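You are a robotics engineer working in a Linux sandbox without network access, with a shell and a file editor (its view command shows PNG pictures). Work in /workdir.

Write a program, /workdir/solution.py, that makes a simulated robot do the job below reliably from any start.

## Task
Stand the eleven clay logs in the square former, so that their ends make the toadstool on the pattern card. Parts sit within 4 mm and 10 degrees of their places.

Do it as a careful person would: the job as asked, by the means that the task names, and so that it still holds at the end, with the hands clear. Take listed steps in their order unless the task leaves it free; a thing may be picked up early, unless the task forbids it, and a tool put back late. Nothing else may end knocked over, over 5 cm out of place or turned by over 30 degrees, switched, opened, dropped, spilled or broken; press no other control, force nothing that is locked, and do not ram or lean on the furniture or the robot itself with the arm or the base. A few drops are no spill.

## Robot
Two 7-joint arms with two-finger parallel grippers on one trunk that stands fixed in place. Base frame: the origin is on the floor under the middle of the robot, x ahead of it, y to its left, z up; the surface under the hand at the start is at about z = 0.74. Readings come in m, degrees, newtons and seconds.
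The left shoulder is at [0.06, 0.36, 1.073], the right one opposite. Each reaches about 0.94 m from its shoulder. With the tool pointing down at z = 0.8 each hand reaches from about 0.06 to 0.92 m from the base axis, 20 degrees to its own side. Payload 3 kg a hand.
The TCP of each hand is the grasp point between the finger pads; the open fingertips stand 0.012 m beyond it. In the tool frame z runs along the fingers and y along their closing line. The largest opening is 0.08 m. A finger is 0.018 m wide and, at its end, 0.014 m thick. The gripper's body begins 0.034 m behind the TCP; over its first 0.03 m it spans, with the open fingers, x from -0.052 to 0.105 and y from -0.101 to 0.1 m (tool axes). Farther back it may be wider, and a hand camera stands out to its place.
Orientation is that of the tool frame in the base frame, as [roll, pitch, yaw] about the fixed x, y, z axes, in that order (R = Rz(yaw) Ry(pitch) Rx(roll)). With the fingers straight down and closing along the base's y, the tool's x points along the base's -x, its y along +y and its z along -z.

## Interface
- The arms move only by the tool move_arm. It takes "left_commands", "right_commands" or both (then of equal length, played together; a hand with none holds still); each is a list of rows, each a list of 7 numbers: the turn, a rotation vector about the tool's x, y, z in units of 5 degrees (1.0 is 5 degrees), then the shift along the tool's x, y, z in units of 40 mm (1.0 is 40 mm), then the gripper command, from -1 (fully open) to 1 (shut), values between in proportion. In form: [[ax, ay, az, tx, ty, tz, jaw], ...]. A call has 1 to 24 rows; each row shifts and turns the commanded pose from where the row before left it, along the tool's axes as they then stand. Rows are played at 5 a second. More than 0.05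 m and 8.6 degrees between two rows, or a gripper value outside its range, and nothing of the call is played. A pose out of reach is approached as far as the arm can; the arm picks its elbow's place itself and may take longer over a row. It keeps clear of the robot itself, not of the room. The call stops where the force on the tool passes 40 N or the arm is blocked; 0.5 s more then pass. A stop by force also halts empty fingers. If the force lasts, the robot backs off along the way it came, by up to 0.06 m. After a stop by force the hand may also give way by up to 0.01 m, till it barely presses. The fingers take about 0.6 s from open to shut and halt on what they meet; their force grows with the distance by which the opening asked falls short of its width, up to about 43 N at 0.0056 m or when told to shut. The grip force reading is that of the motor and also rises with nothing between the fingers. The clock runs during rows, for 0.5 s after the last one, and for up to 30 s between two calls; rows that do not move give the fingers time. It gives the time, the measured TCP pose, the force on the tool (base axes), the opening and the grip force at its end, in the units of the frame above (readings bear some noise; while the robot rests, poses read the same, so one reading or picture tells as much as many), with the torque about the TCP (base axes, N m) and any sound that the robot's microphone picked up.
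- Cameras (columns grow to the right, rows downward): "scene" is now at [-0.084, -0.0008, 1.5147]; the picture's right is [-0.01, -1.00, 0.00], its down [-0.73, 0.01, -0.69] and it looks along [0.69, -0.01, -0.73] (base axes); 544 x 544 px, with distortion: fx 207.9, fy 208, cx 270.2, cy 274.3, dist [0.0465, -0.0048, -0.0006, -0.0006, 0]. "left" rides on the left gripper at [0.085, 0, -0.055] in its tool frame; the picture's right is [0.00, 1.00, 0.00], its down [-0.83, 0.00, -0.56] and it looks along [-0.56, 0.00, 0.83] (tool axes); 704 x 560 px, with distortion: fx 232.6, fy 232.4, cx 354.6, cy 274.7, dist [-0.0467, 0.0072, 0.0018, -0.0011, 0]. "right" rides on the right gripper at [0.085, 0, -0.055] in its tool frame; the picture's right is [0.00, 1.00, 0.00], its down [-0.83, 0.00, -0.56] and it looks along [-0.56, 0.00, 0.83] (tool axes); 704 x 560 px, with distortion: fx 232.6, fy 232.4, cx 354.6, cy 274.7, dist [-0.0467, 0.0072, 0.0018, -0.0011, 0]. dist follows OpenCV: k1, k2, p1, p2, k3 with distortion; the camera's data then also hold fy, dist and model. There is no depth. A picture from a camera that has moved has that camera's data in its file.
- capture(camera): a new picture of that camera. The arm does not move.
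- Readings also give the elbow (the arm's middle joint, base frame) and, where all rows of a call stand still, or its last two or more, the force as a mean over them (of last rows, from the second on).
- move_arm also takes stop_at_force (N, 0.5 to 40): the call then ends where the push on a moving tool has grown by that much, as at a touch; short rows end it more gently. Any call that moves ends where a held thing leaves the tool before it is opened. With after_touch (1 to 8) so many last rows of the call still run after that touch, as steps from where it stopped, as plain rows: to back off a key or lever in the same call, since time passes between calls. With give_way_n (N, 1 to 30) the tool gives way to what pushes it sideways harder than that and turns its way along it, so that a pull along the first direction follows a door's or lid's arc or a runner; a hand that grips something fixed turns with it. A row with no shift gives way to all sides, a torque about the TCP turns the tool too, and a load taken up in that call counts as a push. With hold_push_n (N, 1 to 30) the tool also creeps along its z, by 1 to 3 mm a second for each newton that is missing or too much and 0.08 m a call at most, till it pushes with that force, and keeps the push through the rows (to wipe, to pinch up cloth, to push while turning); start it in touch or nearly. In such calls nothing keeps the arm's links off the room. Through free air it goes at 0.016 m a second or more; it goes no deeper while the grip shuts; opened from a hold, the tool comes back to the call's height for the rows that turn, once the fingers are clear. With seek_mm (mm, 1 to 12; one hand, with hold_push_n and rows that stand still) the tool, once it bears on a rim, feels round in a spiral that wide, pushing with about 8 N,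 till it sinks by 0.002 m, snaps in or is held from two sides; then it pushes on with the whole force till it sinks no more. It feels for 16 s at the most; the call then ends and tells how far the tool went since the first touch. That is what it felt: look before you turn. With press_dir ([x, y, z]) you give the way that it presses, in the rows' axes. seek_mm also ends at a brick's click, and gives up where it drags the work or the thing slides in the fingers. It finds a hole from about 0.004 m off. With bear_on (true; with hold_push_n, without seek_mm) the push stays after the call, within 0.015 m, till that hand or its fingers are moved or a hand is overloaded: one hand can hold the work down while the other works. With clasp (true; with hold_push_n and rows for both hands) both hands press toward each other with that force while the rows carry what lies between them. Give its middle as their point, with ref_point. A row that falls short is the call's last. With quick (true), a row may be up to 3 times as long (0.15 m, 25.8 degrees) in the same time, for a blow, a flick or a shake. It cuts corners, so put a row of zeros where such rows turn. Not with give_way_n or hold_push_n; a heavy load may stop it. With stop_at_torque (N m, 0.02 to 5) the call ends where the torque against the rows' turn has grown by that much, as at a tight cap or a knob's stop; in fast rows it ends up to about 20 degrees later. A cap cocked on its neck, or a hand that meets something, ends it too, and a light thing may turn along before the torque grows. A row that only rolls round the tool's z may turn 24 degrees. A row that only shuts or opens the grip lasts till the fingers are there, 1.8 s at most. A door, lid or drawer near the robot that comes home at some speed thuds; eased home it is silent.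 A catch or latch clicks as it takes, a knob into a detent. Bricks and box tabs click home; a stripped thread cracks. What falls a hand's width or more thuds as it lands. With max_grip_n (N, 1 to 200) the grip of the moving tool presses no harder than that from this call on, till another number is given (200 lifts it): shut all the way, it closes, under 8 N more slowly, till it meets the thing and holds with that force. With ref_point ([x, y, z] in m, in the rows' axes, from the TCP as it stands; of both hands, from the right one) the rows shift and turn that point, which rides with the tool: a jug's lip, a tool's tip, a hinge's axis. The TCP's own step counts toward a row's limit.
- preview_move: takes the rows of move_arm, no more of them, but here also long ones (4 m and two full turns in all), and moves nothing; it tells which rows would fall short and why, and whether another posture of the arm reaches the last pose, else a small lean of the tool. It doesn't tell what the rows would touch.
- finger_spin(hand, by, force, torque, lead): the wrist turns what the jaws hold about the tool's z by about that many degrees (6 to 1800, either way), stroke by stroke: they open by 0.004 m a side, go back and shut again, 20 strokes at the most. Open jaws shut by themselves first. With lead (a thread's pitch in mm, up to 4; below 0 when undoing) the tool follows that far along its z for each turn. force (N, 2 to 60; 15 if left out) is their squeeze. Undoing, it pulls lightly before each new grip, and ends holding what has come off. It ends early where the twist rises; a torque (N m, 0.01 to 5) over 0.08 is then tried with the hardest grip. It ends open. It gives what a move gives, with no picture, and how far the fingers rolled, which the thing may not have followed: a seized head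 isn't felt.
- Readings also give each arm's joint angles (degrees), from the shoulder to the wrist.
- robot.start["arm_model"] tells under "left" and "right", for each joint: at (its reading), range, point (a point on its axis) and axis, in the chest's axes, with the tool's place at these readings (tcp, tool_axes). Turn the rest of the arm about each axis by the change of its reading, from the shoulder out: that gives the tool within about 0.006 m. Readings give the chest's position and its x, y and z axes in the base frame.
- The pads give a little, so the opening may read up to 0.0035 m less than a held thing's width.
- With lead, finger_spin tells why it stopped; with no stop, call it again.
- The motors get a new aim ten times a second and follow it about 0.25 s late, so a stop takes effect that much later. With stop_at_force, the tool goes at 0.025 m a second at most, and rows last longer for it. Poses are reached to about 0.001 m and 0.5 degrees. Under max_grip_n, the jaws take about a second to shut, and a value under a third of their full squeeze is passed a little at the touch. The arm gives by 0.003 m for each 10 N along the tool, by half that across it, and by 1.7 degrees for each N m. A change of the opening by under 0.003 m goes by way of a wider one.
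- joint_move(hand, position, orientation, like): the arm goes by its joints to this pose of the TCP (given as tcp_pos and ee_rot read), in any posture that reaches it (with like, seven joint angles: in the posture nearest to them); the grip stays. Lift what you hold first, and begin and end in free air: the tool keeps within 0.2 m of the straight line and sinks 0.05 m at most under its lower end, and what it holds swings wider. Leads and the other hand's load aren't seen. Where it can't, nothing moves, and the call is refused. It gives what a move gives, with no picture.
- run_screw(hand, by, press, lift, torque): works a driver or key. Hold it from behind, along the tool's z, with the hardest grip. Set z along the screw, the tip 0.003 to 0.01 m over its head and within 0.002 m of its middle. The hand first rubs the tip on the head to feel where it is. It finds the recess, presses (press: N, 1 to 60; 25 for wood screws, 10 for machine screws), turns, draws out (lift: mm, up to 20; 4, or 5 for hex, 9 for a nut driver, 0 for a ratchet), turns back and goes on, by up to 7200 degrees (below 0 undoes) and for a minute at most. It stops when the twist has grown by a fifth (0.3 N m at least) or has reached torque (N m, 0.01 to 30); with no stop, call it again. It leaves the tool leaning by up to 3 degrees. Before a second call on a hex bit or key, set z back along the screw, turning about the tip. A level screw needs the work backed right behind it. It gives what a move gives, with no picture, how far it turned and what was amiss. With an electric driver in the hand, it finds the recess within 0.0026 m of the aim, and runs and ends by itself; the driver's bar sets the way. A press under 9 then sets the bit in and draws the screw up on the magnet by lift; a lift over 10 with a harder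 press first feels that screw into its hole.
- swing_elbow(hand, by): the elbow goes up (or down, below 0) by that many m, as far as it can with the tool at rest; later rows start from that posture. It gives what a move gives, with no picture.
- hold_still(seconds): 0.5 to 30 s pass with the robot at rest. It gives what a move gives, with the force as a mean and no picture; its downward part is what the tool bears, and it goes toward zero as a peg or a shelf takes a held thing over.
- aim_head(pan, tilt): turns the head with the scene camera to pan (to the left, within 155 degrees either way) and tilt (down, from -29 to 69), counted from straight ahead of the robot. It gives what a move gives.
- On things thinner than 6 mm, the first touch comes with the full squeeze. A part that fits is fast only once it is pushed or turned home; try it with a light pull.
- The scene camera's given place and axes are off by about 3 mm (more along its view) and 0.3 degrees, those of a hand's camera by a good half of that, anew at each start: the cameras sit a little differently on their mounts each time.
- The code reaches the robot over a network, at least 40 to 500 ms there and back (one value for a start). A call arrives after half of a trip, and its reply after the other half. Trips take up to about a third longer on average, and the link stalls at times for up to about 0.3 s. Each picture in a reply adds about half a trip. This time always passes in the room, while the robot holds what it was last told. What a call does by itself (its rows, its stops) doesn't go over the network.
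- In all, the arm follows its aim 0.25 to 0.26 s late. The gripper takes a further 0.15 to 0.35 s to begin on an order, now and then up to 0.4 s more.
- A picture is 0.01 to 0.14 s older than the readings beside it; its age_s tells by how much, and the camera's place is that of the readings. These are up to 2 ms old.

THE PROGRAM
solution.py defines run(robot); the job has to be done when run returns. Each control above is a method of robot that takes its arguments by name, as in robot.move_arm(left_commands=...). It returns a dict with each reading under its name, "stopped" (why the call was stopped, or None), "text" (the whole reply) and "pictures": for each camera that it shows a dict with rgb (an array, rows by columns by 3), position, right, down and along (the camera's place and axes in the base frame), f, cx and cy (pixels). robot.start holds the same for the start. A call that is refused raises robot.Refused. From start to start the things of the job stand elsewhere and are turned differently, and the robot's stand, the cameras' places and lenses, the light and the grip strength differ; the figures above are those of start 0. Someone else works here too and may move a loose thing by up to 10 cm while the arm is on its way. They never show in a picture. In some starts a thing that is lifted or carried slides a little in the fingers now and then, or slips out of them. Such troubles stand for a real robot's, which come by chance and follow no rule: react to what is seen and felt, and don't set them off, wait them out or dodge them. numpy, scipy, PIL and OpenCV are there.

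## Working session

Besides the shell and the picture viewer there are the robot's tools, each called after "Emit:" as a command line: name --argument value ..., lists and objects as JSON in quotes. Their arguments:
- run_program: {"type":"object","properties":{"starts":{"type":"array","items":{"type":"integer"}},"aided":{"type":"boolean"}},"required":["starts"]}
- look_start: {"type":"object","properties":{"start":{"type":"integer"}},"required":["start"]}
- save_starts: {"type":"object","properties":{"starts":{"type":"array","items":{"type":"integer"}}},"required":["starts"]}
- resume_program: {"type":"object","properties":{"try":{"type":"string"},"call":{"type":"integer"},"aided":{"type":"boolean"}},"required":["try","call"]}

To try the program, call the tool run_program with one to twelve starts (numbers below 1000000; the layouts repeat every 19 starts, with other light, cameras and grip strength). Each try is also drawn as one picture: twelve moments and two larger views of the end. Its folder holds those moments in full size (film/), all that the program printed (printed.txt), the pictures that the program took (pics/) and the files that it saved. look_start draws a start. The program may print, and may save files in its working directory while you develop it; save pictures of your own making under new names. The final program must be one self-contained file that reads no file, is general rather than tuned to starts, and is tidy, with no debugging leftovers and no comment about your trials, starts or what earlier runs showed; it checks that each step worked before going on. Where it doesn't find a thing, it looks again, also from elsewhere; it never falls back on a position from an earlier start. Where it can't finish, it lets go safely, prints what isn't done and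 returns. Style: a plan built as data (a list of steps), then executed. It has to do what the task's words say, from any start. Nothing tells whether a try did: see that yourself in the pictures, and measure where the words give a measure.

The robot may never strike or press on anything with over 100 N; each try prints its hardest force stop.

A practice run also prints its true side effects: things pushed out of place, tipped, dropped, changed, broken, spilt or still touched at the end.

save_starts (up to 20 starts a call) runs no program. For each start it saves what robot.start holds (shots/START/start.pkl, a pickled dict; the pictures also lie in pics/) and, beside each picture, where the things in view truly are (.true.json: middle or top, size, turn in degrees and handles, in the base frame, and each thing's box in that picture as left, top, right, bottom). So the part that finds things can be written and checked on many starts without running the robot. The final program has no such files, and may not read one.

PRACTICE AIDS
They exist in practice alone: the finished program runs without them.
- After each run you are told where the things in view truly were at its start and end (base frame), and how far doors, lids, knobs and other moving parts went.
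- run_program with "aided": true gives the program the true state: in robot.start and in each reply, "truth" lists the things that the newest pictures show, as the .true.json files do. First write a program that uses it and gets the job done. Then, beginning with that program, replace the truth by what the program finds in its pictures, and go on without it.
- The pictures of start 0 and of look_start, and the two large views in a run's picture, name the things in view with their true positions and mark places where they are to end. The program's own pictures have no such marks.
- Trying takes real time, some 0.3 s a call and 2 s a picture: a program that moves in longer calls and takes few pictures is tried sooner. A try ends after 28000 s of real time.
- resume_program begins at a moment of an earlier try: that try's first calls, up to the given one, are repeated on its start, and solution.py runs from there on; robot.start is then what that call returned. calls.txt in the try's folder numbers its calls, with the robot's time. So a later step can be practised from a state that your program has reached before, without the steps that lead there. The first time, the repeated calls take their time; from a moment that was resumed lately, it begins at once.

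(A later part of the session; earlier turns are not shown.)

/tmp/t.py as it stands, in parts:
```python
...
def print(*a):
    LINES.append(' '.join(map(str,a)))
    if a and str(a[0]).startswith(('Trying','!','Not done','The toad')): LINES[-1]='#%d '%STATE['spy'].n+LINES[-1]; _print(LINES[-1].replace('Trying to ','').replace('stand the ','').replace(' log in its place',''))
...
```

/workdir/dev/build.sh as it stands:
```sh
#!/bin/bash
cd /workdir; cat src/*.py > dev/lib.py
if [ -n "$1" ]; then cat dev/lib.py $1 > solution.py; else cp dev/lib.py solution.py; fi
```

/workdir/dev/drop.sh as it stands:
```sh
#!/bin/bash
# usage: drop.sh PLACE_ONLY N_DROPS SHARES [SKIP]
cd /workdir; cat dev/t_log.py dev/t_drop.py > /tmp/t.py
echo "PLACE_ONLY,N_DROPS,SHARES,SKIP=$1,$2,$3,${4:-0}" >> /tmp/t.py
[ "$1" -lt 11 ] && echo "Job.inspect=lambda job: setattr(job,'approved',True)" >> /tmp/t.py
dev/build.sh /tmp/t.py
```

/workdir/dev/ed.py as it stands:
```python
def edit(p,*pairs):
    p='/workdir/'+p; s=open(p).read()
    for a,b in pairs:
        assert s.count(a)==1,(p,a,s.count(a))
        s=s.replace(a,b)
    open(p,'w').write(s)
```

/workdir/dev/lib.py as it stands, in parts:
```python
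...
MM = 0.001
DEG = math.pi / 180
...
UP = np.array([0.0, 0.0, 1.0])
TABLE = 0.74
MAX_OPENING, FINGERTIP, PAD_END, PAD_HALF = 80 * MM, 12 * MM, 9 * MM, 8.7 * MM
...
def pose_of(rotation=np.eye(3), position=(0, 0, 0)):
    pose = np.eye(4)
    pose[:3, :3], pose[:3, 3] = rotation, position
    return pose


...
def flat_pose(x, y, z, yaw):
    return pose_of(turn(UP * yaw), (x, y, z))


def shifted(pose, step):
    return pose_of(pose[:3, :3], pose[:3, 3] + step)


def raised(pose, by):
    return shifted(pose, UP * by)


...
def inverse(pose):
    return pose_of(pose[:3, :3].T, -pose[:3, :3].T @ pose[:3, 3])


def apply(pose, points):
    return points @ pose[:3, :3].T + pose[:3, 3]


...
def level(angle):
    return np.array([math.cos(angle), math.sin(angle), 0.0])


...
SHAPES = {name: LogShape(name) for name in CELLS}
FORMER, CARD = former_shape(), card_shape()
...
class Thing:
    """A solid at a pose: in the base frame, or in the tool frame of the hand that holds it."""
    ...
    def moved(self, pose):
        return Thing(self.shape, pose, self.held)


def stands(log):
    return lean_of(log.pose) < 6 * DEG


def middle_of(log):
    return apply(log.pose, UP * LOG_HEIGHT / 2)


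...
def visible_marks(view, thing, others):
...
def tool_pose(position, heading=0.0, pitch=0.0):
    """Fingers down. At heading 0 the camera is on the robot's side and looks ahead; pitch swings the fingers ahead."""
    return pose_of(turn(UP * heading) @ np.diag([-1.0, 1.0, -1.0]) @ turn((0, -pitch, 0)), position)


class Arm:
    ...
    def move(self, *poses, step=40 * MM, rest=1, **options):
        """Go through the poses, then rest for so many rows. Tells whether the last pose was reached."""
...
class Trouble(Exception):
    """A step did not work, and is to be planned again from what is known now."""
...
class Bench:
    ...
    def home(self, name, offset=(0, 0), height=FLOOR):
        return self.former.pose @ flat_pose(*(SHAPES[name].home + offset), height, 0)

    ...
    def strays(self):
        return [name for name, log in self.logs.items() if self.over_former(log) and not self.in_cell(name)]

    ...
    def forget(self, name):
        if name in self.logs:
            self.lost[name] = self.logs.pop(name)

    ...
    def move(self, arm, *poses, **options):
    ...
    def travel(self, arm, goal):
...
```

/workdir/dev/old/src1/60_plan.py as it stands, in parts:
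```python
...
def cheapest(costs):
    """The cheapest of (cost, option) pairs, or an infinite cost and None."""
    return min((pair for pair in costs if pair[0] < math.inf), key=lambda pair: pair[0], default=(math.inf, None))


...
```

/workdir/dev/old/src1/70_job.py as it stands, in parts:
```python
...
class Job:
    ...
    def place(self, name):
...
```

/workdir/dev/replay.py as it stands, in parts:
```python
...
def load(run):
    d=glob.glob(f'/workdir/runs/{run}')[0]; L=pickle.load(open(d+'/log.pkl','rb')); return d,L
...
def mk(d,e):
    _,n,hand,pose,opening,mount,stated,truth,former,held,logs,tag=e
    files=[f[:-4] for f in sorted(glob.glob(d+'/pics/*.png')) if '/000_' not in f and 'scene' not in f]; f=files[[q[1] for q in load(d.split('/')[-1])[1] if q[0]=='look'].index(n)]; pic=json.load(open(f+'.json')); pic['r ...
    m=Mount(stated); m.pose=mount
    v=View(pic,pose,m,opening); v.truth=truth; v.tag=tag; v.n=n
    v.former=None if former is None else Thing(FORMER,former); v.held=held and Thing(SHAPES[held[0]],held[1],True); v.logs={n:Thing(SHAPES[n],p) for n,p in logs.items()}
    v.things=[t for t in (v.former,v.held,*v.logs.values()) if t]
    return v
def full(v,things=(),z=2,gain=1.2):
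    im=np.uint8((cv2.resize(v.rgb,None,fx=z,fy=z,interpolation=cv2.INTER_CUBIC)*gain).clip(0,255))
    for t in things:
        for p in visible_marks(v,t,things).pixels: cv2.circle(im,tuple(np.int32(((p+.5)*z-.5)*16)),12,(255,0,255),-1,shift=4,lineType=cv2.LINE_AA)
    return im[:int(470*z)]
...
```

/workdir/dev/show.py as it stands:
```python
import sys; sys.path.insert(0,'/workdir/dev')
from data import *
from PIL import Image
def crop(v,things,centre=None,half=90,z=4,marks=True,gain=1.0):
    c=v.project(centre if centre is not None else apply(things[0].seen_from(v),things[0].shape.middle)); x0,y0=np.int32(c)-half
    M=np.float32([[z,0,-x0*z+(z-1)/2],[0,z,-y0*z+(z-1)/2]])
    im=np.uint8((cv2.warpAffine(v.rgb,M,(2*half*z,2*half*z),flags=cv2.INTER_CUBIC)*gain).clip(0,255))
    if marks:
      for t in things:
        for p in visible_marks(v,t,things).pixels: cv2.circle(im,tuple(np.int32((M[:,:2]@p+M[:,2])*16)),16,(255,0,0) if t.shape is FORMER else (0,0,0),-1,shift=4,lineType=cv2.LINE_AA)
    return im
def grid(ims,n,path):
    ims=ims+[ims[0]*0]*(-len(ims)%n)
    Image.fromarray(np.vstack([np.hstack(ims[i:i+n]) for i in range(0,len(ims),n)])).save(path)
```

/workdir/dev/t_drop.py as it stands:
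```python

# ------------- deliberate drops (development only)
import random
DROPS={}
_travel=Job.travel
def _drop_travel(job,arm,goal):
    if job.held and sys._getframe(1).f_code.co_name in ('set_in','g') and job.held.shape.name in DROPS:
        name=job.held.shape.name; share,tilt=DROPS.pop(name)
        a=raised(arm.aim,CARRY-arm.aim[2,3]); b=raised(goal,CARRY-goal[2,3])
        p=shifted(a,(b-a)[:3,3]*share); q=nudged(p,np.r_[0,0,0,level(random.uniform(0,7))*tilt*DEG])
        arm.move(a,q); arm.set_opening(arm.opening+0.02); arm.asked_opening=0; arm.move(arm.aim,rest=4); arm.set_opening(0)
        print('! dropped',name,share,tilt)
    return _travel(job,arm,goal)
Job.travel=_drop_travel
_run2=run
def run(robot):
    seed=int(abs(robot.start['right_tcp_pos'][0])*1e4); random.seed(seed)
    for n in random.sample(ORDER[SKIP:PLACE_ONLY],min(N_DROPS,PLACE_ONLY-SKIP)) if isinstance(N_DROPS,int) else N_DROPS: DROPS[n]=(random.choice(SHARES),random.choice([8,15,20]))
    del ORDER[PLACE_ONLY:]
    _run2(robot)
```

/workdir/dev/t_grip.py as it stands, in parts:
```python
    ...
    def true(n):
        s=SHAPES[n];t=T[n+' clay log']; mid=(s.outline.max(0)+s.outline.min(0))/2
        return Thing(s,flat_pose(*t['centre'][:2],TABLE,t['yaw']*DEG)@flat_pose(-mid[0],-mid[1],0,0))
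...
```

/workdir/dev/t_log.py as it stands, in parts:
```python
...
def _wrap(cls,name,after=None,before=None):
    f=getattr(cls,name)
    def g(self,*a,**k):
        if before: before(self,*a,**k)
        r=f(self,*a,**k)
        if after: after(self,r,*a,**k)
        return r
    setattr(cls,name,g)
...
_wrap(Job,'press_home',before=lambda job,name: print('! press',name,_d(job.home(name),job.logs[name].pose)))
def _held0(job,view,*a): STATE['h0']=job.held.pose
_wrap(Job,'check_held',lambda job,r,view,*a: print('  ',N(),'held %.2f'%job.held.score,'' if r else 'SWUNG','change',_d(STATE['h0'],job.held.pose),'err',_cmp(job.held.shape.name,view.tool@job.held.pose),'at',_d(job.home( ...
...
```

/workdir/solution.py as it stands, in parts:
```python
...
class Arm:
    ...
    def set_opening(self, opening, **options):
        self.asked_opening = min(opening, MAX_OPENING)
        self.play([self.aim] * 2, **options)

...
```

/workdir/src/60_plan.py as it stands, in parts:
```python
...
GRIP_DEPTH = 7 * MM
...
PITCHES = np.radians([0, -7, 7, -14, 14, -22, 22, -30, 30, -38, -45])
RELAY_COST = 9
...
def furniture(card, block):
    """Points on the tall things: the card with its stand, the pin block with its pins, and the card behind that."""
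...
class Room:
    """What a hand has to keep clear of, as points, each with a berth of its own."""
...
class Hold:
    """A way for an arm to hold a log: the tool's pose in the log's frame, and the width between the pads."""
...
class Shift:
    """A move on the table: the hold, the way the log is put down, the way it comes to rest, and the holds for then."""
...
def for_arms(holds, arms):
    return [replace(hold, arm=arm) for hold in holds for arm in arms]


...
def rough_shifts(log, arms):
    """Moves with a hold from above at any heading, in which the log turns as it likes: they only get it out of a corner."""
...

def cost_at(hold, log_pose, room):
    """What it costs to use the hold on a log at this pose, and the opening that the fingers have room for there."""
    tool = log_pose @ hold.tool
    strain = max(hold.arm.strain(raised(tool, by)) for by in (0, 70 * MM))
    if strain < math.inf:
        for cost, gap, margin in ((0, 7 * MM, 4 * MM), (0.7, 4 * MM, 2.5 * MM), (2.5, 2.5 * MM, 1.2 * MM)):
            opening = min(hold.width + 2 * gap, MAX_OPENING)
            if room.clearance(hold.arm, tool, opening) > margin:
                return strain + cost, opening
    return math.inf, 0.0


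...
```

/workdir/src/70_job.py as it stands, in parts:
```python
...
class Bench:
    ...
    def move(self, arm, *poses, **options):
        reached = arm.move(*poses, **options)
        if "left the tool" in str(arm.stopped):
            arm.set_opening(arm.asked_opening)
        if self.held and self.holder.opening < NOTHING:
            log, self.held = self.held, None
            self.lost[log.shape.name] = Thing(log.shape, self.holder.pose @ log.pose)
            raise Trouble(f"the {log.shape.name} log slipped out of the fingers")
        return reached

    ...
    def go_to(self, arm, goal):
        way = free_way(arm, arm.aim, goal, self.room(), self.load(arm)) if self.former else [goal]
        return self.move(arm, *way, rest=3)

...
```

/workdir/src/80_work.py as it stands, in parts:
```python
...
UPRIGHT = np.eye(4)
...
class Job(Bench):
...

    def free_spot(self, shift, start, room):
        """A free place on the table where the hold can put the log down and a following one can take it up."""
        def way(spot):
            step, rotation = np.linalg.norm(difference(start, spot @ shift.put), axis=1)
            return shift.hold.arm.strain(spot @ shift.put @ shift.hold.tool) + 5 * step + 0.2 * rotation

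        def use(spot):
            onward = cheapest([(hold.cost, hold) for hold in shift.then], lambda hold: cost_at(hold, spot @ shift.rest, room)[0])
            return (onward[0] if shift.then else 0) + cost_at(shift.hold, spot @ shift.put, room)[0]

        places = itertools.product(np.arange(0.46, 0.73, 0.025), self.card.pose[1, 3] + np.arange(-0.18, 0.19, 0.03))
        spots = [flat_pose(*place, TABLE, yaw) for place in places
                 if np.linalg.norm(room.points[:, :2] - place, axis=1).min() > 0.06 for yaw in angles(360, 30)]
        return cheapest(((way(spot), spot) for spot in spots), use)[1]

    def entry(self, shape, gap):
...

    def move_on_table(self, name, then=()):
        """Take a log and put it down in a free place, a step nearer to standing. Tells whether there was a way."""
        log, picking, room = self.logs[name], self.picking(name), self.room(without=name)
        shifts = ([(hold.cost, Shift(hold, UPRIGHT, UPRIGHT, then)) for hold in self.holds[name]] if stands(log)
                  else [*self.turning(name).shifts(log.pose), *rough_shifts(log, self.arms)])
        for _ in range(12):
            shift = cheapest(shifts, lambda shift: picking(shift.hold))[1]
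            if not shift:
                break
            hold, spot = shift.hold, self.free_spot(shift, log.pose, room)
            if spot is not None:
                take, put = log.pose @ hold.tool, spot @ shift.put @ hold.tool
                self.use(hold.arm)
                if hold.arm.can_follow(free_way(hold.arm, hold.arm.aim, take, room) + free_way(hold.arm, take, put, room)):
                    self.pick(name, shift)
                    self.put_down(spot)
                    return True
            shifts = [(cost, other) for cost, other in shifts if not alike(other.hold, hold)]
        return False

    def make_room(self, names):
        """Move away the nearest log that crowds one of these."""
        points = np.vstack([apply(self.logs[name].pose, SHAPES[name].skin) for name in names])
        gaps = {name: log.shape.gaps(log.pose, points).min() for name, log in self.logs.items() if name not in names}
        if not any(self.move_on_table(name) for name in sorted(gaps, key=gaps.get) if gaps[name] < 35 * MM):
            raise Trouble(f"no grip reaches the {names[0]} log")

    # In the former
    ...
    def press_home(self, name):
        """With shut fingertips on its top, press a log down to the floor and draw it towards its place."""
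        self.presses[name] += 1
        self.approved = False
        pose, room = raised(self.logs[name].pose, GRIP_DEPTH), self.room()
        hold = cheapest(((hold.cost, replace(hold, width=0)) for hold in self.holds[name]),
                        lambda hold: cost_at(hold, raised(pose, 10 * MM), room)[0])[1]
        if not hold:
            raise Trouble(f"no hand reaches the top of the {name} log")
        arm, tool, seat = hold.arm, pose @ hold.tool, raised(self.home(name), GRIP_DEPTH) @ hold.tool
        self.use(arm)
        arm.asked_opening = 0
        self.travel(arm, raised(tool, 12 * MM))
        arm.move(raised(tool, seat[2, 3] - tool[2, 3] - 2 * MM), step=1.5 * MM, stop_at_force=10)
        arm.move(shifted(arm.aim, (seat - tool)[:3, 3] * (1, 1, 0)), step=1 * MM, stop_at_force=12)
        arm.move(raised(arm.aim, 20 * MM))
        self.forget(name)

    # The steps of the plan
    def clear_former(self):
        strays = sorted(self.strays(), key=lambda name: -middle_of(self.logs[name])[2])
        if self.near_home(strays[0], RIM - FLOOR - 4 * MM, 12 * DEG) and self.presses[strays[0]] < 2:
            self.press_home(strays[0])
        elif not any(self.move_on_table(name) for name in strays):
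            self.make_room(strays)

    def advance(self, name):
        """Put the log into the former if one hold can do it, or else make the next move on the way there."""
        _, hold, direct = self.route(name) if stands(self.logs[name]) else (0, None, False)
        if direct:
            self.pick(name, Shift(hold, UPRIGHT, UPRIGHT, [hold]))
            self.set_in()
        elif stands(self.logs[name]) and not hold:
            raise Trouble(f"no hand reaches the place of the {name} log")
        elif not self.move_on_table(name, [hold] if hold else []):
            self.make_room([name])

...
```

```bash
cd /workdir; export OMP_NUM_THREADS=1; cp -r src /tmp/src_before_drag; cat > /tmp/p.py <<'EOF'
import sys; sys.path.insert(0,'dev'); from ed import edit
edit('src/80_work.py',
('''    def free_spot(self, shift, start, room):
        """A free place on the table where the hold can put the log down and a following one can take it up."""''',
'''    def shifts(self, name, then=()):
        """The moves on the table that can be made with the log as it stands or lies, each with its cost."""
        log = self.logs[name]
        if stands(log):
            return [(hold.cost, Shift(hold, UPRIGHT, UPRIGHT, then)) for hold in self.holds[name]]
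        return [*self.turning(name).shifts(log.pose), *rough_shifts(log, self.arms)]

    def blockers(self, name):
        """The few logs that keep the hand from a good hold on this one."""
        def blocking(shift):
            return [other for other, room in rooms.items() if cost_at(shift.hold, log.pose, room)[0] == math.inf]

        def cost(shift):
            alone = cost_at(shift.hold, log.pose, bare)[0]
            return alone + RELAY_COST * len(blocking(shift)) if alone < math.inf else alone

        log = self.logs[name]
        bare = Room(self.furniture, [self.former] + [log] * (not stands(log)))
        rooms = {other: Room(self.furniture[:0], [thing]) for other, thing in self.logs.items() if other != name}
        shift = cheapest(self.shifts(name), cost)[1]
        return blocking(shift) if shift else []

    def free_spot(self, shift, start, room, away=(0, 0)):
        """A free place on the table where the hold can put the log down and a following one can take it up."""'''),
('''        spots = [flat_pose(*place, TABLE, yaw) for place in places
                 if np.linalg.norm(room.points[:, :2] - place, axis=1).min() > 0.06 for yaw in angles(360, 30)]
''','''        spots = [flat_pose(*place, TABLE, yaw) for place in places
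                 if np.linalg.norm(room.points[:, :2] - place, axis=1).min() > 0.06 and math.dist(place, away) > 0.16
                 for yaw in angles(360, 30)]
'''),
('''    def move_on_table(self, name, then=()):
        """Take a log and put it down in a free place, a step nearer to standing. Tells whether there was a way."""
        log, picking, room = self.logs[name], self.picking(name), self.room(without=name)
        shifts = ([(hold.cost, Shift(hold, UPRIGHT, UPRIGHT, then)) for hold in self.holds[name]] if stands(log)
                  else [*self.turning(name).shifts(log.pose), *rough_shifts(log, self.arms)])
''','''    def move_on_table(self, name, then=(), away=(0, 0)):
        """Take a log and put it down in a free place, a step nearer to standing. Tells whether there was a way."""
        log, picking, room, shifts = self.logs[name], self.picking(name), self.room(without=name), self.shifts(name, then)
'''),
("self.free_spot(shift, log.pose, room)","self.free_spot(shift, log.pose, room, away)"),
('''    def make_room(self, names):
        """Move away the nearest log that crowds one of these."""
        points = np.vstack([apply(self.logs[name].pose, SHAPES[name].skin) for name in names])
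        gaps = {name: log.shape.gaps(log.pose, points).min() for name, log in self.logs.items() if name not in names}
        if not any(self.move_on_table(name) for name in sorted(gaps, key=gaps.get) if gaps[name] < 35 * MM):
            raise Trouble(f"no grip reaches the {names[0]} log")
''','''    def draw(self, name, hold, goal):
        """With shut fingertips on its top, press a log down and draw it along to the goal."""
        arm, log, self.approved = hold.arm, self.logs[name], False
        tool, end = log.pose @ hold.tool, goal @ hold.tool
        self.use(arm)
        arm.asked_opening = 0
        self.travel(arm, raised(tool, 12 * MM))
        arm.move(raised(tool, end[2, 3] - tool[2, 3] - 2 * MM), step=1.5 * MM, stop_at_force=10)
        arm.move(shifted(arm.aim, (end - tool)[:3, 3] * (1, 1, 0)), step=1 * MM, stop_at_force=12)
        arm.move(raised(arm.aim, 20 * MM))
        log.pose = goal
        self.forget(name)

    def draw_out(self, name):
        """Draw a lying log across the table to where the hand has more room. Tells whether there was a way."""
        def tightness(pose):
            return min(cheapest(shifts, lambda shift: cost_at(shift.hold, pose, room)[0])[0], 100) + 100 * pose[0, 3]

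        log, room, shifts = self.logs[name], self.room(without=name), self.shifts(name)
        gap = min(log.shape.gaps(log.pose, room.points).min(), 2 * MM) - 1 * MM
        ways = [[shifted(log.pose, level(angle) * along) for along in np.arange(0, length, 10 * MM)]
                for angle in angles(271, 30, 90) for length in (0.045, 0.095)]
        ways = [way for way in ways if all(log.shape.gaps(pose, room.points).min() > gap for pose in way)]
        for way in sorted(ways, key=lambda way: tightness(way[-1])):
            hold = cheapest(for_touching(log, self.arms), lambda hold: max(cost_at(hold, pose, room)[0] for pose in way))[1]
            if hold:
                self.draw(name, hold, raised(way[-1], -2 * MM))
                return True
        return False

    def make_room(self, name):
        """No hold reaches the log: move away one that is in the way, or else draw this one into the open."""
        log = self.logs[name]
        if not (any(self.move_on_table(other, away=log.pose[:2, 3]) for other in self.blockers(name))
                or not stands(log) and self.draw_out(name)):
            raise Trouble(f"no grip reaches the {name} log")
'''),
('''        """With shut fingertips on its top, press a log down to the floor and draw it towards its place."""
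        self.presses[name] += 1
        self.approved = False
        pose, room = raised(self.logs[name].pose, GRIP_DEPTH), self.room()
        hold = cheapest(((hold.cost, replace(hold, width=0)) for hold in self.holds[name]),
                        lambda hold: cost_at(hold, raised(pose, 10 * MM), room)[0])[1]
        if not hold:
            raise Trouble(f"no hand reaches the top of the {name} log")
        arm, tool, seat = hold.arm, pose @ hold.tool, raised(self.home(name), GRIP_DEPTH) @ hold.tool
        self.use(arm)
        arm.asked_opening = 0
        self.travel(arm, raised(tool, 12 * MM))
        arm.move(raised(tool, seat[2, 3] - tool[2, 3] - 2 * MM), step=1.5 * MM, stop_at_force=10)
        arm.move(shifted(arm.aim, (seat - tool)[:3, 3] * (1, 1, 0)), step=1 * MM, stop_at_force=12)
        arm.move(raised(arm.aim, 20 * MM))
        self.forget(name)
''','''        self.presses[name] += 1
        pose, room = raised(self.logs[name].pose, 10 * MM), self.room()
        holds = [(hold.cost, replace(hold, tool=raised(hold.tool, GRIP_DEPTH), width=0)) for hold in self.holds[name]]
        hold = cheapest(holds, lambda hold: cost_at(hold, pose, room)[0])[1]
        if not hold:
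            raise Trouble(f"no hand reaches the top of the {name} log")
        self.draw(name, hold, self.home(name))
'''),
("            self.make_room(strays)","            self.make_room(strays[0])"),
("            self.make_room([name])","            self.make_room(name)"),
)
edit('src/60_plan.py',
('''def cost_at(hold''','''def for_touching(log, arms):
    """Ways to put shut fingertips on the top of a lying log, each with its cost."""
    top = (*middle_of(log)[:2], apply(log.pose, log.shape.corners)[:, 2].max())
    for heading, pitch in itertools.product(angles(360, 15), PITCHES):
        tool = tool_pose(top + level(heading) * math.sin(pitch) * PAD_HALF, heading, pitch)
        tool = raised(tool @ pose_of(position=-UP * FINGERTIP), abs(math.sin(pitch)) * PAD_HALF)
        for hold in for_arms([Hold(inverse(log.pose) @ tool, 0, 0)], arms):
            yield abs(pitch) / (8 * DEG), hold


def cost_at(hold'''))
EOF
python /tmp/p.py; grep -n "def stands" -A8 src/*.py; grep -n "def middle_of" -A3 src/*.py; grep -n "centring" src/*.py
```

```text
src/30_view.py:116:def stands(log):
src/30_view.py-117-    return lean_of(log.pose) < 6 * DEG
src/30_view.py-118-
src/30_view.py-119-
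src/30_view.py-120-def middle_of(log):
src/30_view.py-121-    return apply(log.pose, UP * LOG_HEIGHT / 2)
src/30_view.py-122-
src/30_view.py-123-
src/30_view.py-124-@dataclass
src/30_view.py:120:def middle_of(log):
src/30_view.py-121-    return apply(log.pose, UP * LOG_HEIGHT / 2)
src/30_view.py-122-
src/30_view.py-123-
src/60_plan.py:115:            centring = firm * level(heading) * math.sin(pitch) * 10 * MM  # a leaning pad touches with its lower corner
src/60_plan.py:116:            holds.append(Hold(tool_pose(tip + centring, heading, pitch) @ pose_of(position=-UP * FINGERTIP), width,
```

```bash
cd /workdir; export OMP_NUM_THREADS=1; cat > /tmp/p.py <<'EOF'
import sys; sys.path.insert(0,'dev'); from ed import edit
edit('src/60_plan.py',
('''        tool = tool_pose(top + level(heading) * math.sin(pitch) * PAD_HALF, heading, pitch)
        tool = raised(tool @ pose_of(position=-UP * FINGERTIP), abs(math.sin(pitch)) * PAD_HALF)
''','''        tool = tool_pose(top, heading, pitch) @ pose_of(position=(-np.sign(pitch) * PAD_HALF, 0, -FINGERTIP))
'''),('def for_touching','def touches'),
('"""Ways to put shut fingertips on the top of a lying log, each with its cost."""','"""Ways to put the lowest edge of shut fingertips on the top of a lying log, each with its cost."""'))
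edit('src/80_work.py',('for_touching','touches'))
EOF
python /tmp/p.py; dev/build.sh; cat > dev/e61.py <<'EOF'
import sys,time; sys.path.insert(0,'/workdir/dev')
from replay import *
import types
run,name,n=sys.argv[1:4]; d,L=load(run)
job=Job(types.SimpleNamespace(start=pickle.load(open('/workdir/shots/%d/start.pkl'%(int(run.split('start')[1])%19),'rb'))))
room=[e for e in L if e[0]=='room'][-1]; job.card=Thing(CARD,room[1]); job.furniture=room[2]
v=mk(d,[e for e in L if e[0]=='look' and e[1]>=int(n)][0]); job.former=v.former; job.logs=v.logs
t=time.time(); print(job.blockers(name),time.time()-t)
def draw(name,hold,goal):
    log=job.logs[name]; T=log.pose@hold.tool
    print('draw',log.pose[:3,3],goal[:3,3],hold.arm.hand,T[:3,3],T[:3,2]); log.pose=raised(goal,0.002)
    print(cheapest(job.shifts(name),lambda s: job.picking(name)(s.hold))[0])
job.draw=draw
t=time.time(); print(job.draw_out(name),time.time()-t)
EOF
python dev/e61.py 031_start91 brown 52
```

```text
[] 2.230013847351074
draw [0.9  0.11 0.75] [0.9  0.2  0.74] left [0.88 0.1  0.77] [ 0.48 -0.13 -0.87]
4.583915317999499
True 4.555255174636841
```

```bash
cd /workdir; export OMP_NUM_THREADS=1; cat > /tmp/p.py <<'EOF'
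import sys; sys.path.insert(0,'dev'); from ed import edit
edit('src/80_work.py',
('''    def make_room(self, name):
        """No hold reaches the log: move away one that is in the way, or else draw this one into the open."""
        log = self.logs[name]
        if not (any(self.move_on_table(other, away=log.pose[:2, 3]) for other in self.blockers(name))
                or not stands(log) and self.draw_out(name)):
            raise Trouble(f"no grip reaches the {name} log")
''','''    def make_room(self, names):
        """No hold reaches these logs: move away one that is in the way, or else draw one of them into the open."""
        for name in names:
            if any(self.move_on_table(other, away=self.logs[name].pose[:2, 3]) for other in self.blockers(name)):
                return
        if not any(self.draw_out(name) for name in names if not stands(self.logs[name])):
            raise Trouble(f"no grip reaches the {names[0]} log")
'''),
("            self.make_room(strays[0])","            self.make_room(strays)"),
("            self.make_room(name)","            self.make_room([name])"))
edit('dev/t_log.py',("def _held0(","""_wrap(Job,'draw',before=lambda job,name,hold,goal: print('! draw',name,job.logs[name].pose[:3,3].round(3),goal[:3,3].round(3)))
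_wrap(Job,'blockers',lambda job,r,name: print('! blockers',name,r))
def _held0("""))
EOF
python /tmp/p.py; dev/drop.sh 11 "['brown','small blue','yellow','curved blue']" "[0.2,0.4,0.6]" 0; tail -3 solution.py
```

```text
    del ORDER[PLACE_ONLY:]
    _run2(robot)
PLACE_ONLY,N_DROPS,SHARES,SKIP=11,['brown','small blue','yellow','curved blue'],[0.2,0.4,0.6],0
```

Emit:
run_program --starts '[91]' --aided true

```text
start 91: the program ran to its end; ended at 2293 s after 923 calls; force stops 0; side effects: none; picture: runs/032_start91/film.png
truly, at the start (base frame, m): square cane former middle [0.749, 0.052, 0.756], turned -20.0 degrees; dark green clay log middle [0.547, 0.026, 0.76], turned 176.0 degrees; light green clay log middle [0.679, 0.225, 0.76], turned -22.0 degrees; small blue clay log middle [0.606, 0.186, 0.76], turned -65.0 degrees; cream clay log middle [0.754, -0.073, 0.76], turned -94.0 degrees; large blue clay log middle [0.884, -0.024, 0.76], turned -59.0 degrees; brown clay log middle [0.871, 0.183, 0.76], turned 117.0 degrees; small red clay log middle [0.73, 0.235, 0.76], turned 110.0 degrees; large red clay log middle [0.768, -0.182, 0.76], turned 101.0 degrees; medium red clay log middle [0.815, -0.094, 0.76], turned -40.0 degrees; yellow clay log middle [0.681, -0.093, 0.76], turned -63.0 degrees; curved blue clay log middle [0.771, -0.29, 0.76], turned 143.0 degrees; tiny purple toadstool middle [0.569, 0.362, 0.758], turned -90.0 degrees; tiny yellow toadstool middle [0.582, 0.427, 0.758], turned -90.0 degrees; stone well middle [0.637, 0.36, 0.75], turned -90.0 degrees; orange snail middle [0.646, 0.433, 0.756], turned -70.0 degrees
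truly, at the end (base frame, m): square cane former middle [0.749, 0.052, 0.756], turned -20.0 degrees; dark green clay log middle [0.726, 0.075, 0.77], turned -110.0 degrees; light green clay log middle [0.715, 0.045, 0.77], turned -109.0 degrees; small blue clay log middle [0.749, 0.077, 0.77], turned -109.0 degrees; cream clay log middle [0.737, 0.062, 0.77], turned -111.0 degrees; large blue clay log middle [0.733, 0.035, 0.77], turned -111.0 degrees; brown clay log middle [0.749, 0.052, 0.77], turned -111.0 degrees; small red clay log middle [0.774, 0.07, 0.77], turned -111.0 degrees; large red clay log middle [0.768, 0.046, 0.77], turned -111.0 degrees; medium red clay log middle [0.758, 0.028, 0.77], turned -111.0 degrees; yellow clay log middle [0.778, 0.065, 0.77], turned -112.0 degrees; curved blue clay log middle [0.763, 0.023, 0.77], turned -111.0 degrees; tiny orange toadstool middle [0.532, 0.497, 0.758], turned -90.0 degrees; tiny yellow toadstool middle [0.582, 0.427, 0.758], turned -90.0 degrees; garden base middle [0.682, 0.612, 0.753], turned -90.0 degrees; orange snail middle [0.646, 0.433, 0.756], turned -70.0 degrees
#28 ! dropped brown 0.2 20
#29 brown: the brown log slipped out of the fingers.
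#72 brown: the light green log is not as it was.
#90 brown: the brown log slipped out of the fingers.
#146 brown: the brown log is not as wide in the fingers as it should be.
#192 ! ends brown lean 180 true tilt 180
#242 ! ends brown lean 0 true tilt 0
#342 ! dropped small blue 0.6 15
#343 small blue: the small blue log slipped out of the fingers.
#410 ! ends small blue lean 0 true tilt 0
#468 dark green: the dark green log slipped out of the fingers.
#485 ! press brown (0.6 -1.2 2.8|0.7 0.2 0.5)
#485 ! draw brown [0.75  0.052 0.753] [0.752 0.052 0.75 ]
#594 ! dropped yellow 0.4 20
#595 yellow: the yellow log slipped out of the fingers.
#621 yellow: the yellow log slipped out of the fingers.
#668 ! ends yellow lean 180 true tilt 180
#718 ! ends yellow lean 0 true tilt 0
#750 ! dropped curved blue 0.2 15
#752 curved blue: the curved blue log slipped out of the fingers.
#840 ! ends curved blue lean 180 true tilt 180
#894 ! ends curved blue lean 0 true tilt 0
#923 The toadstool stands in the former.
```

```bash
cd /workdir; sed -n 1,75p runs/032_start91/log.txt | grep -v "former 0" | cut -c1-210; python - <<'EOF'
import pickle,glob,json
for k in range(19):
    f=glob.glob(f'/workdir/shots/{k}/pics/*scene*.true.json')[0]; T=json.load(open(f)); T=T if isinstance(T,list) else T.get('things',T)
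    print(k,[t.get('centre',t.get('middle')) for t in T if 'former' in t['name']])
EOF
```

```text
#18 survey [[85.8, 1.6, -58.1], [86.0, 0.8, -56.8]] 0.68 {} []
#18 pick brown left firm cost 2.8 pitch -22 roll 0 w 11.0 closing [-0. -1.  0.] put lean 0 put pitch -22
   #21 measure brown 1 0.85 err (0.1 -0.9 0.0|-0.0 -0.0 0.3) 
   width 10.8 (0.4 -0.0 -0.5|0.0 0.0 0.0)
#28 ! dropped brown 0.2 20
#29 Trying to stand the brown log in its place: the brown log slipped out of the fingers.
   #38 measure dark green 4 0.59 err (0.7 -0.3 -0.0|-0.0 0.0 -1.6) 
   #38 measure brown 4 0.00 err centre [-119.5  -98.2   71.9] tilt 90 vs 0 at (-0.2 -0.5 47.9|0.1 0.0 0.2)
#38 identify brown [0.749 0.053] 4 False 1s
#48 identify brown [0.854 0.144] 4 True 2s brown 0.80 centre [-0.4 -0.6 -0.5] tilt 90 vs 90
   #49 preview 4 every row is in reach
#49 pick brown left rough cost 0.2 pitch -16 roll 0 w 64.3 closing [-1.  0.  0.] put lean 90 put pitch -16
   #51 measure brown 1 0.82 err centre [ 0.5  0.  -0.5] tilt 90 vs 90 
   width 63.4 (0.0 0.4 0.0|0.0 0.0 0.0)
   #56 held 0.77  change (-0.2 0.7 0.3|-0.0 0.4 -0.4) err centre [ 0.4 -0.3  0.5] tilt 90 vs 90 at (-0.4 -207.0 47.7|88.7 16.8 15.8)
   #58 STOP stopped in row 6 (left hand): touch [0.5208, 0.1242, 0.7558] [0.3, 0.7, 0.1] []
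   #60 forget brown let_go
#69 identify brown [0.535 0.124] 4 True 2s brown 0.72 centre [-0.5 -0.6 -0.5] tilt 90 vs 90
   #70 preview 8 every row is in reach
#70 pick brown left rough cost 0.2 pitch -32 roll -0 w 64.3 closing [-1.  0.  0.] put lean 0 put pitch 58
   #72 forget light green review
   #72 measure brown 1 0.73 err centre [ 0.6 -0.1 -0.5] tilt 90 vs 90 
#72 Trying to stand the brown log in its place: the light green log is not as it was.
#81 identify light green [0.681 0.224] 4 True 2s light green 0.79 (0.1 -0.7 0.0|0.0 0.0 -0.2)
   #82 preview 8 every row is in reach
#82 pick brown left rough cost 0.2 pitch -32 roll -0 w 64.3 closing [-1.  0.  0.] put lean 0 put pitch 58
   #84 measure brown 1 0.76 err centre [ 0.5  0.  -0.5] tilt 90 vs 90 
   width 63.1 (0.0 0.0 0.7|0.0 0.0 0.0)
   #88 STOP stopped in row 24 (left hand): the held thing left the tool; the commanded pose is now the measured one [0.5282, 0.1558, 0.8488] [-0.7, -0.1, 0.6] []
#90 Trying to stand the brown log in its place: the brown log slipped out of the fingers.
   #92 joint_move left [-101.2, 38.6, 90.7, 120.3, -42.9, 67.3, 9.4] [-29.6, 2.6, 9.3, 123.3, -0.7, 54.0, -19.9] [0.5699, 0.5499, 1.0199] None
#101 identify brown [0.577 0.55 ] 4 False 0s
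#110 identify brown [0.714 0.42 ] 4 False 0s
   #137 measure dark green 4 0.58 err (-0.3 -0.1 -0.0|-0.0 0.0 -0.0) 
#137 identify brown [0.494 0.14 ] 4 True 2s brown 0.68 centre [ 0.1  0.2 -0.5] tilt 90 vs 90
   #138 preview 8 every row is in reach
#138 pick brown left rough cost 0.2 pitch -32 roll 0 w 64.3 closing [-1.  0.  0.] put lean 0 put pitch 58
   #141 measure brown 1 0.76 err centre [ 0.6 -0.9 -0.5] tilt 90 vs 90 
   #146 forget brown back_off
#146 Trying to stand the brown log in its place: the brown log is not as wide in the fingers as it should be.
#154 identify brown [0.501 0.132] 4 False 5s
   #163 measure dark green 4 0.57 err (-0.0 0.4 0.0|-0.0 -0.0 0.7) 
#163 identify brown [0.482 0.18 ] 4 True 6s brown 0.73 centre [-0.4 -0.2  0.4] tilt 90 vs 91
   #164 preview 7 every row is in reach
#164 pick brown left rough cost 0.2 pitch -33 roll 0 w 64.3 closing [-1.  0.  0.] put lean 0 put pitch 58
   #167 measure brown 1 0.84 err centre [0.7 0.1 0.2] tilt 90 vs 90 
   width 63.2 (0.0 0.2 0.4|0.0 0.0 0.0)
   #173 held 0.80  change (0.1 0.5 0.3|0.4 0.6 -0.2) err centre [-0.6 -0.7  0.3] tilt 179 vs 1 at (-30.8 -296.3 40.3|0.9 0.2 -99.7)
   #175 STOP stopped in row 7 (left hand): touch [0.4803, 0.1762, 0.7746] [-0.3, -0.8, 0.2] []
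   #177 forget brown let_go
#192 ! ends brown lean 180 true tilt 180
#192 identify brown [0.485 0.184] 4 True 3s brown 0.71 centre [-0.2  0.1  0. ] tilt 180 vs 180
   #193 preview 7 every row is in reach
#193 pick brown left rough cost 0.2 pitch 58 roll -0 w 64.3 closing [ 1. -0. -0.] put lean 90 put pitch -32
   #196 measure brown 1 0.88 err centre [-0.3 -0.5  0. ] tilt 180 vs 180 
   width 63.4 (0.0 0.5 -0.1|0.0 0.0 0.0)
   #201 held 0.91 SWUNG change (0.4 0.2 -1.8|6.0 -0.1 0.0) err centre [ 2.   1.  -1.6] tilt 90 vs 96 at (-37.9 -304.8 47.7|89.3 42.1 38.1)
   #203 STOP stopped in row 3 (left hand): touch [0.4718, 0.1905, 0.7598] [-0.2, 0.2, 0.9] []
   #205 forget brown let_go
   #213 measure dark green 4 0.57 err (-0.3 1.2 0.0|-0.0 -0.0 -0.5) 
#213 identify brown [0.46  0.184] 4 True 7s brown 0.74 centre [-0.1  0.4  0.4] tilt 90 vs 90
   #215 preview 7 every row is in reach
#215 pick brown right rough cost 0.2 pitch -32 roll -0 w 64.3 closing [-1.  0.  0.] put lean 0 put pitch 58
   #217 measure brown 1 0.96 err centre [-0.2  0.4 -0.7] tilt 90 vs 90 
   width 63.5 (-0.0 -0.3 -0.3|0.0 0.0 0.0)
   #223 held 0.94  change (-0.2 0.1 0.2|0.0 -0.2 -0.2) err (-0.8 -0.9 -0.1|0.1 0.1 -0.1) at (145.9 -254.9 39.9|0.1 -0.0 -69.5)
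   #225 STOP stopped in row 5 (right hand): touch [0.459, -0.0068, 0.7754] [0.4, -0.1, 1.0] []
   #227 forget brown let_go
#242 ! ends brown lean 0 true tilt 0
#242 identify brown [0.46  0.004] 4 True 7s brown 0.75 (-0.1 -0.3 0.0|0.0 0.0 -0.3)
0 [[0.712, 0.007, 0.756]]
1 [[0.578, -0.189, 0.756]]
2 [[0.709, 0.019, 0.756]]
3 [[0.428, 0.003, 0.756]]
4 [[0.698, -0.104, 0.756]]
5 [[0.717, 0.045, 0.756]]
6 [[0.69, -0.019, 0.756]]
7 [[0.763, 0.036, 0.756]]
8 [[0.697, 0.161, 0.756]]
9 [[0.738, 0.1, 0.756]]
10 [[0.643, -0.013, 0.756]]
11 [[0.688, -0.001, 0.756]]
12 [[0.626, -0.081, 0.756]]
13 [[0.7, -0.086, 0.756]]
14 [[0.534, -0.193, 0.756]]
15 [[0.749, 0.052, 0.756]]
16 [[0.736, -0.116, 0.756]]
17 [[0.569, 0.004, 0.756]]
18 [[0.762, -0.265, 0.756]]
```

```bash
cd /workdir; python - <<'EOF'
import pickle,glob
for d in sorted(glob.glob('runs/0[23]*/log.pkl')):
    L=[e for e in pickle.load(open(d,'rb')) if e[0]=='move']
    for i,e in enumerate(L):
        if 'left the tool' in str(e[8]): print(d,[(q[1],q[5],round(q[9],1)) for q in L[i-1:i+3]])
L=[e for e in pickle.load(open('runs/032_start91/log.pkl','rb')) if e[0]=='move' and 141<=e[1]<=147]
for e in L: print(e[1:9])
EOF
```

```text
runs/023_start61/log.pkl [(99, 0.0142, 248.6), (100, 0.0, 251.7), (101, 0.0798, 255.7), (103, 0.0798, 260.4)]
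runs/023_start62/log.pkl [(163, 0.0233, 398.1), (165, 0.0, 401.0), (166, 0.0796, 406.6), (167, 0.0796, 412.0)]
runs/024_start63/log.pkl [(185, 0.0116, 413.9), (186, 0.0001, 416.9), (187, 0.08, 422.7), (188, 0.08, 424.6)]
runs/026_start75/log.pkl [(104, 0.0217, 241.3), (105, 0.0, 243.4), (106, 0.08, 249.0), (107, 0.08, 251.7)]
runs/027_start61/log.pkl [(293, 0.0118, 745.6), (294, 0.0001, 747.9), (295, 0.0795, 752.4), (297, 0.0795, 757.6)]
runs/027_start81/log.pkl [(144, 0.0117, 356.9), (145, 0.0, 359.4), (146, 0.0198, 361.1), (147, 0.0003, 363.9)]
runs/027_start81/log.pkl [(222, 0.0114, 598.2), (224, 0.0004, 601.0), (225, 0.0798, 606.8), (226, 0.0798, 609.0)]
runs/029_start106/log.pkl [(104, 0.0253, 248.7), (105, 0.0007, 250.9), (106, 0.0797, 257.4), (107, 0.0797, 258.8)]
runs/031_start88/log.pkl [(68, 0.0389, 208.9), (69, 0.0166, 212.0), (70, 0.0001, 212.9), (71, 0.0798, 218.4)]
runs/031_start88/log.pkl [(86, 0.0633, 256.3), (87, 0.0227, 258.7), (88, 0.0, 259.5), (89, 0.0795, 263.1)]
runs/031_start88/log.pkl [(153, 0.063, 423.0), (154, 0.0221, 425.1), (155, 0.0, 426.0), (156, 0.0803, 431.6)]
runs/031_start89/log.pkl [(401, 0.0028, 954.5), (402, 0.0, 956.8), (403, 0.0, 957.6), (404, 0.0795, 963.3)]
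runs/031_start91/log.pkl [(572, 0.0246, 1061.6), (573, 0.0093, 1062.8), (574, 0.0, 1063.6), (575, 0.08, 1069.1)]
runs/032_start91/log.pkl [(87, 0.0631, 236.2), (88, 0.0484, 241.9), (89, 0.0284, 242.7), (90, 0.0, 247.3)]
runs/032_start91/log.pkl [(466, 0.0115, 1093.1), (467, 0.0, 1095.3), (468, 0.0, 1096.0), (469, 0.08, 1098.6)]
runs/032_start91/log.pkl [(619, 0.0397, 1487.5), (620, 0.0146, 1489.7), (621, 0.0, 1490.5), (622, 0.0803, 1496.1)]
(142, 'left', [0.4961, 0.1449, 0.7576], [180.0, 32.0, 109.6], 0.0802, [-0.8, 0.5, -0.2], [-0.01, 0.02, 0.02], None)
(143, 'left', [0.4963, 0.1458, 0.7575], [180.0, 32.0, 109.6], 0.0802, [-0.2, -0.1, -0.7], [0.02, 0.03, 0.02], None)
(144, 'left', [0.4962, 0.1457, 0.7574], [-180.0, 31.9, 109.1], 0.0, [-0.2, 0.8, 0.6], [0.02, 0.02, 0.0], None)
(145, 'left', [0.4962, 0.1457, 0.7574], [-180.0, 31.9, 109.1], 0.0783, [-0.5, -0.8, 0.3], [-0.01, -0.02, 0.02], None)
(146, 'left', [0.4962, 0.1441, 0.7968], [179.9, 31.9, 109.1], 0.0783, [-0.5, -0.6, 0.0], [0.05, 0.02, 0.02], None)
(147, 'left', [0.5049, 0.1349, 0.839], [-180.0, -0.2, -0.2], 0.0783, [0.6, -0.3, -0.1], [-0.04, -0.01, 0.04], None)
```

```bash
cd /workdir; export OMP_NUM_THREADS=1; cat > dev/e62.py <<'EOF'
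import sys; sys.path.insert(0,'/workdir/dev')
from replay import *
run,name=sys.argv[1:3]; d,L=load(run); ims=[]
for n in map(int,sys.argv[3:]):
    v=mk(d,[e for e in L if e[0]=='look' and e[1]>=n][0]); log=v.logs.get(name) or v.held.moved(v.tool@v.held.pose)
    t=v.truth.get(name); print(v.n,t, log.pose[2,:3])
    log.held=False
    m=visible_marks(v,log,[log]).pixels; c=np.int32(m.mean(0)); z=5
    row=[]
    for th in ((),[log]):
        im=full(v,th,z); im=np.pad(im,((400,400),(400,400),(0,0))); row.append(im[c[1]*z+400-200:c[1]*z+400+200,c[0]*z+400-300:c[0]*z+400+300])
    ims.append(np.hstack(row))
Image.fromarray(np.vstack(ims)).save('/workdir/v/a.png')
EOF
python dev/e62.py 032_start91 brown 51 84 141
```

```text
51 {'name': 'brown clay log', 'centre': [0.869, 0.151, 0.746], 'size': [0.064, 0.011, 0.04], 'yaw': 112.0, 'tilt': 90, 'foot_top_z': [0.74, 0.751]} [-0.  1. -0.]
84 {'name': 'brown clay log', 'centre': [0.534, 0.123, 0.746], 'size': [0.064, 0.011, 0.04], 'yaw': 89.0, 'tilt': 90, 'foot_top_z': [0.74, 0.751]} [ 0.  1. -0.]
141 {'name': 'brown clay log', 'centre': [0.5, 0.133, 0.746], 'size': [0.064, 0.011, 0.04], 'yaw': 19.0, 'tilt': 90, 'foot_top_z': [0.74, 0.751]} [-0.  1.  0.]
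```

View /workdir/v/a.png

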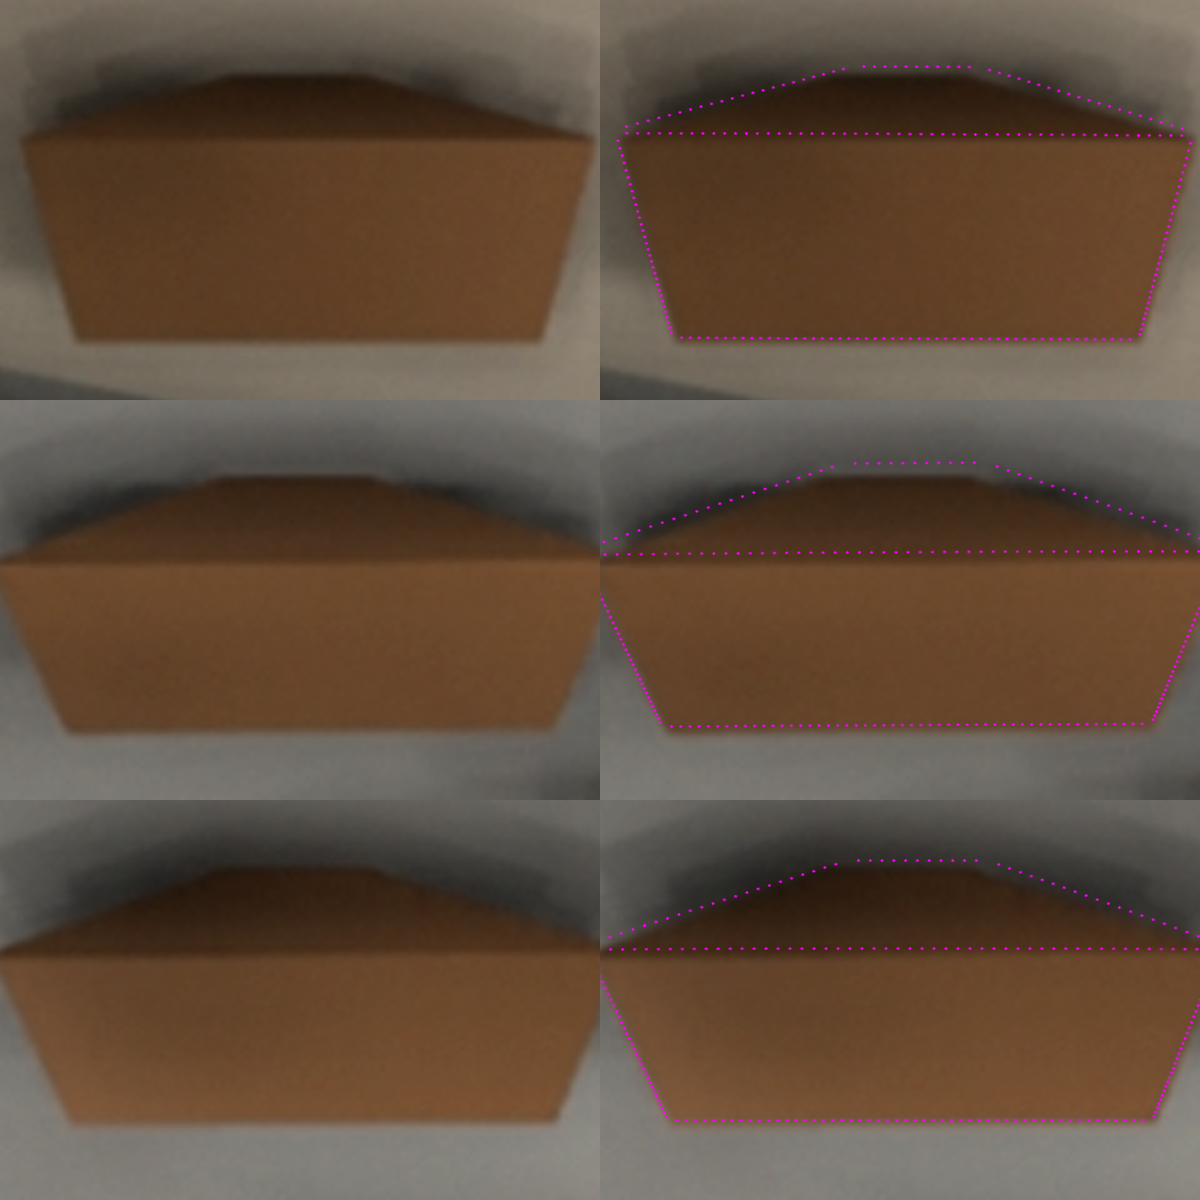

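```bash
cd /workdir; export OMP_NUM_THREADS=1; cat > /tmp/p.py <<'EOF'
import sys; sys.path.insert(0,'dev'); from ed import edit
edit('src/70_job.py',
('''            arm.set_opening(arm.asked_opening)
        if self.held and''','''            arm.move(arm.aim, rest=15)  # the fingers take this long to shut
        if self.held and'''))
edit('dev/t_drop.py',
("        arm.move(a,q);","""        if share<0:
            q=tool_pose((min(job.former.pose[0,3]+0.105,job.card.pose[0,3]-0.07),job.former.pose[1,3]+random.uniform(-.03,.03),0.835),-17*DEG*arm.side,28*DEG)
            job.go_to(arm,q); a=q
        arm.move(a,q);"""))
EOF
python /tmp/p.py; dev/drop.sh 9 "['brown','cream','dark green']" "[-1]" 0; tail -3 solution.py
```

```text
    _run2(robot)
PLACE_ONLY,N_DROPS,SHARES,SKIP=9,['brown','cream','dark green'],[-1],0
Job.inspect=lambda job: setattr(job,'approved',True)
```

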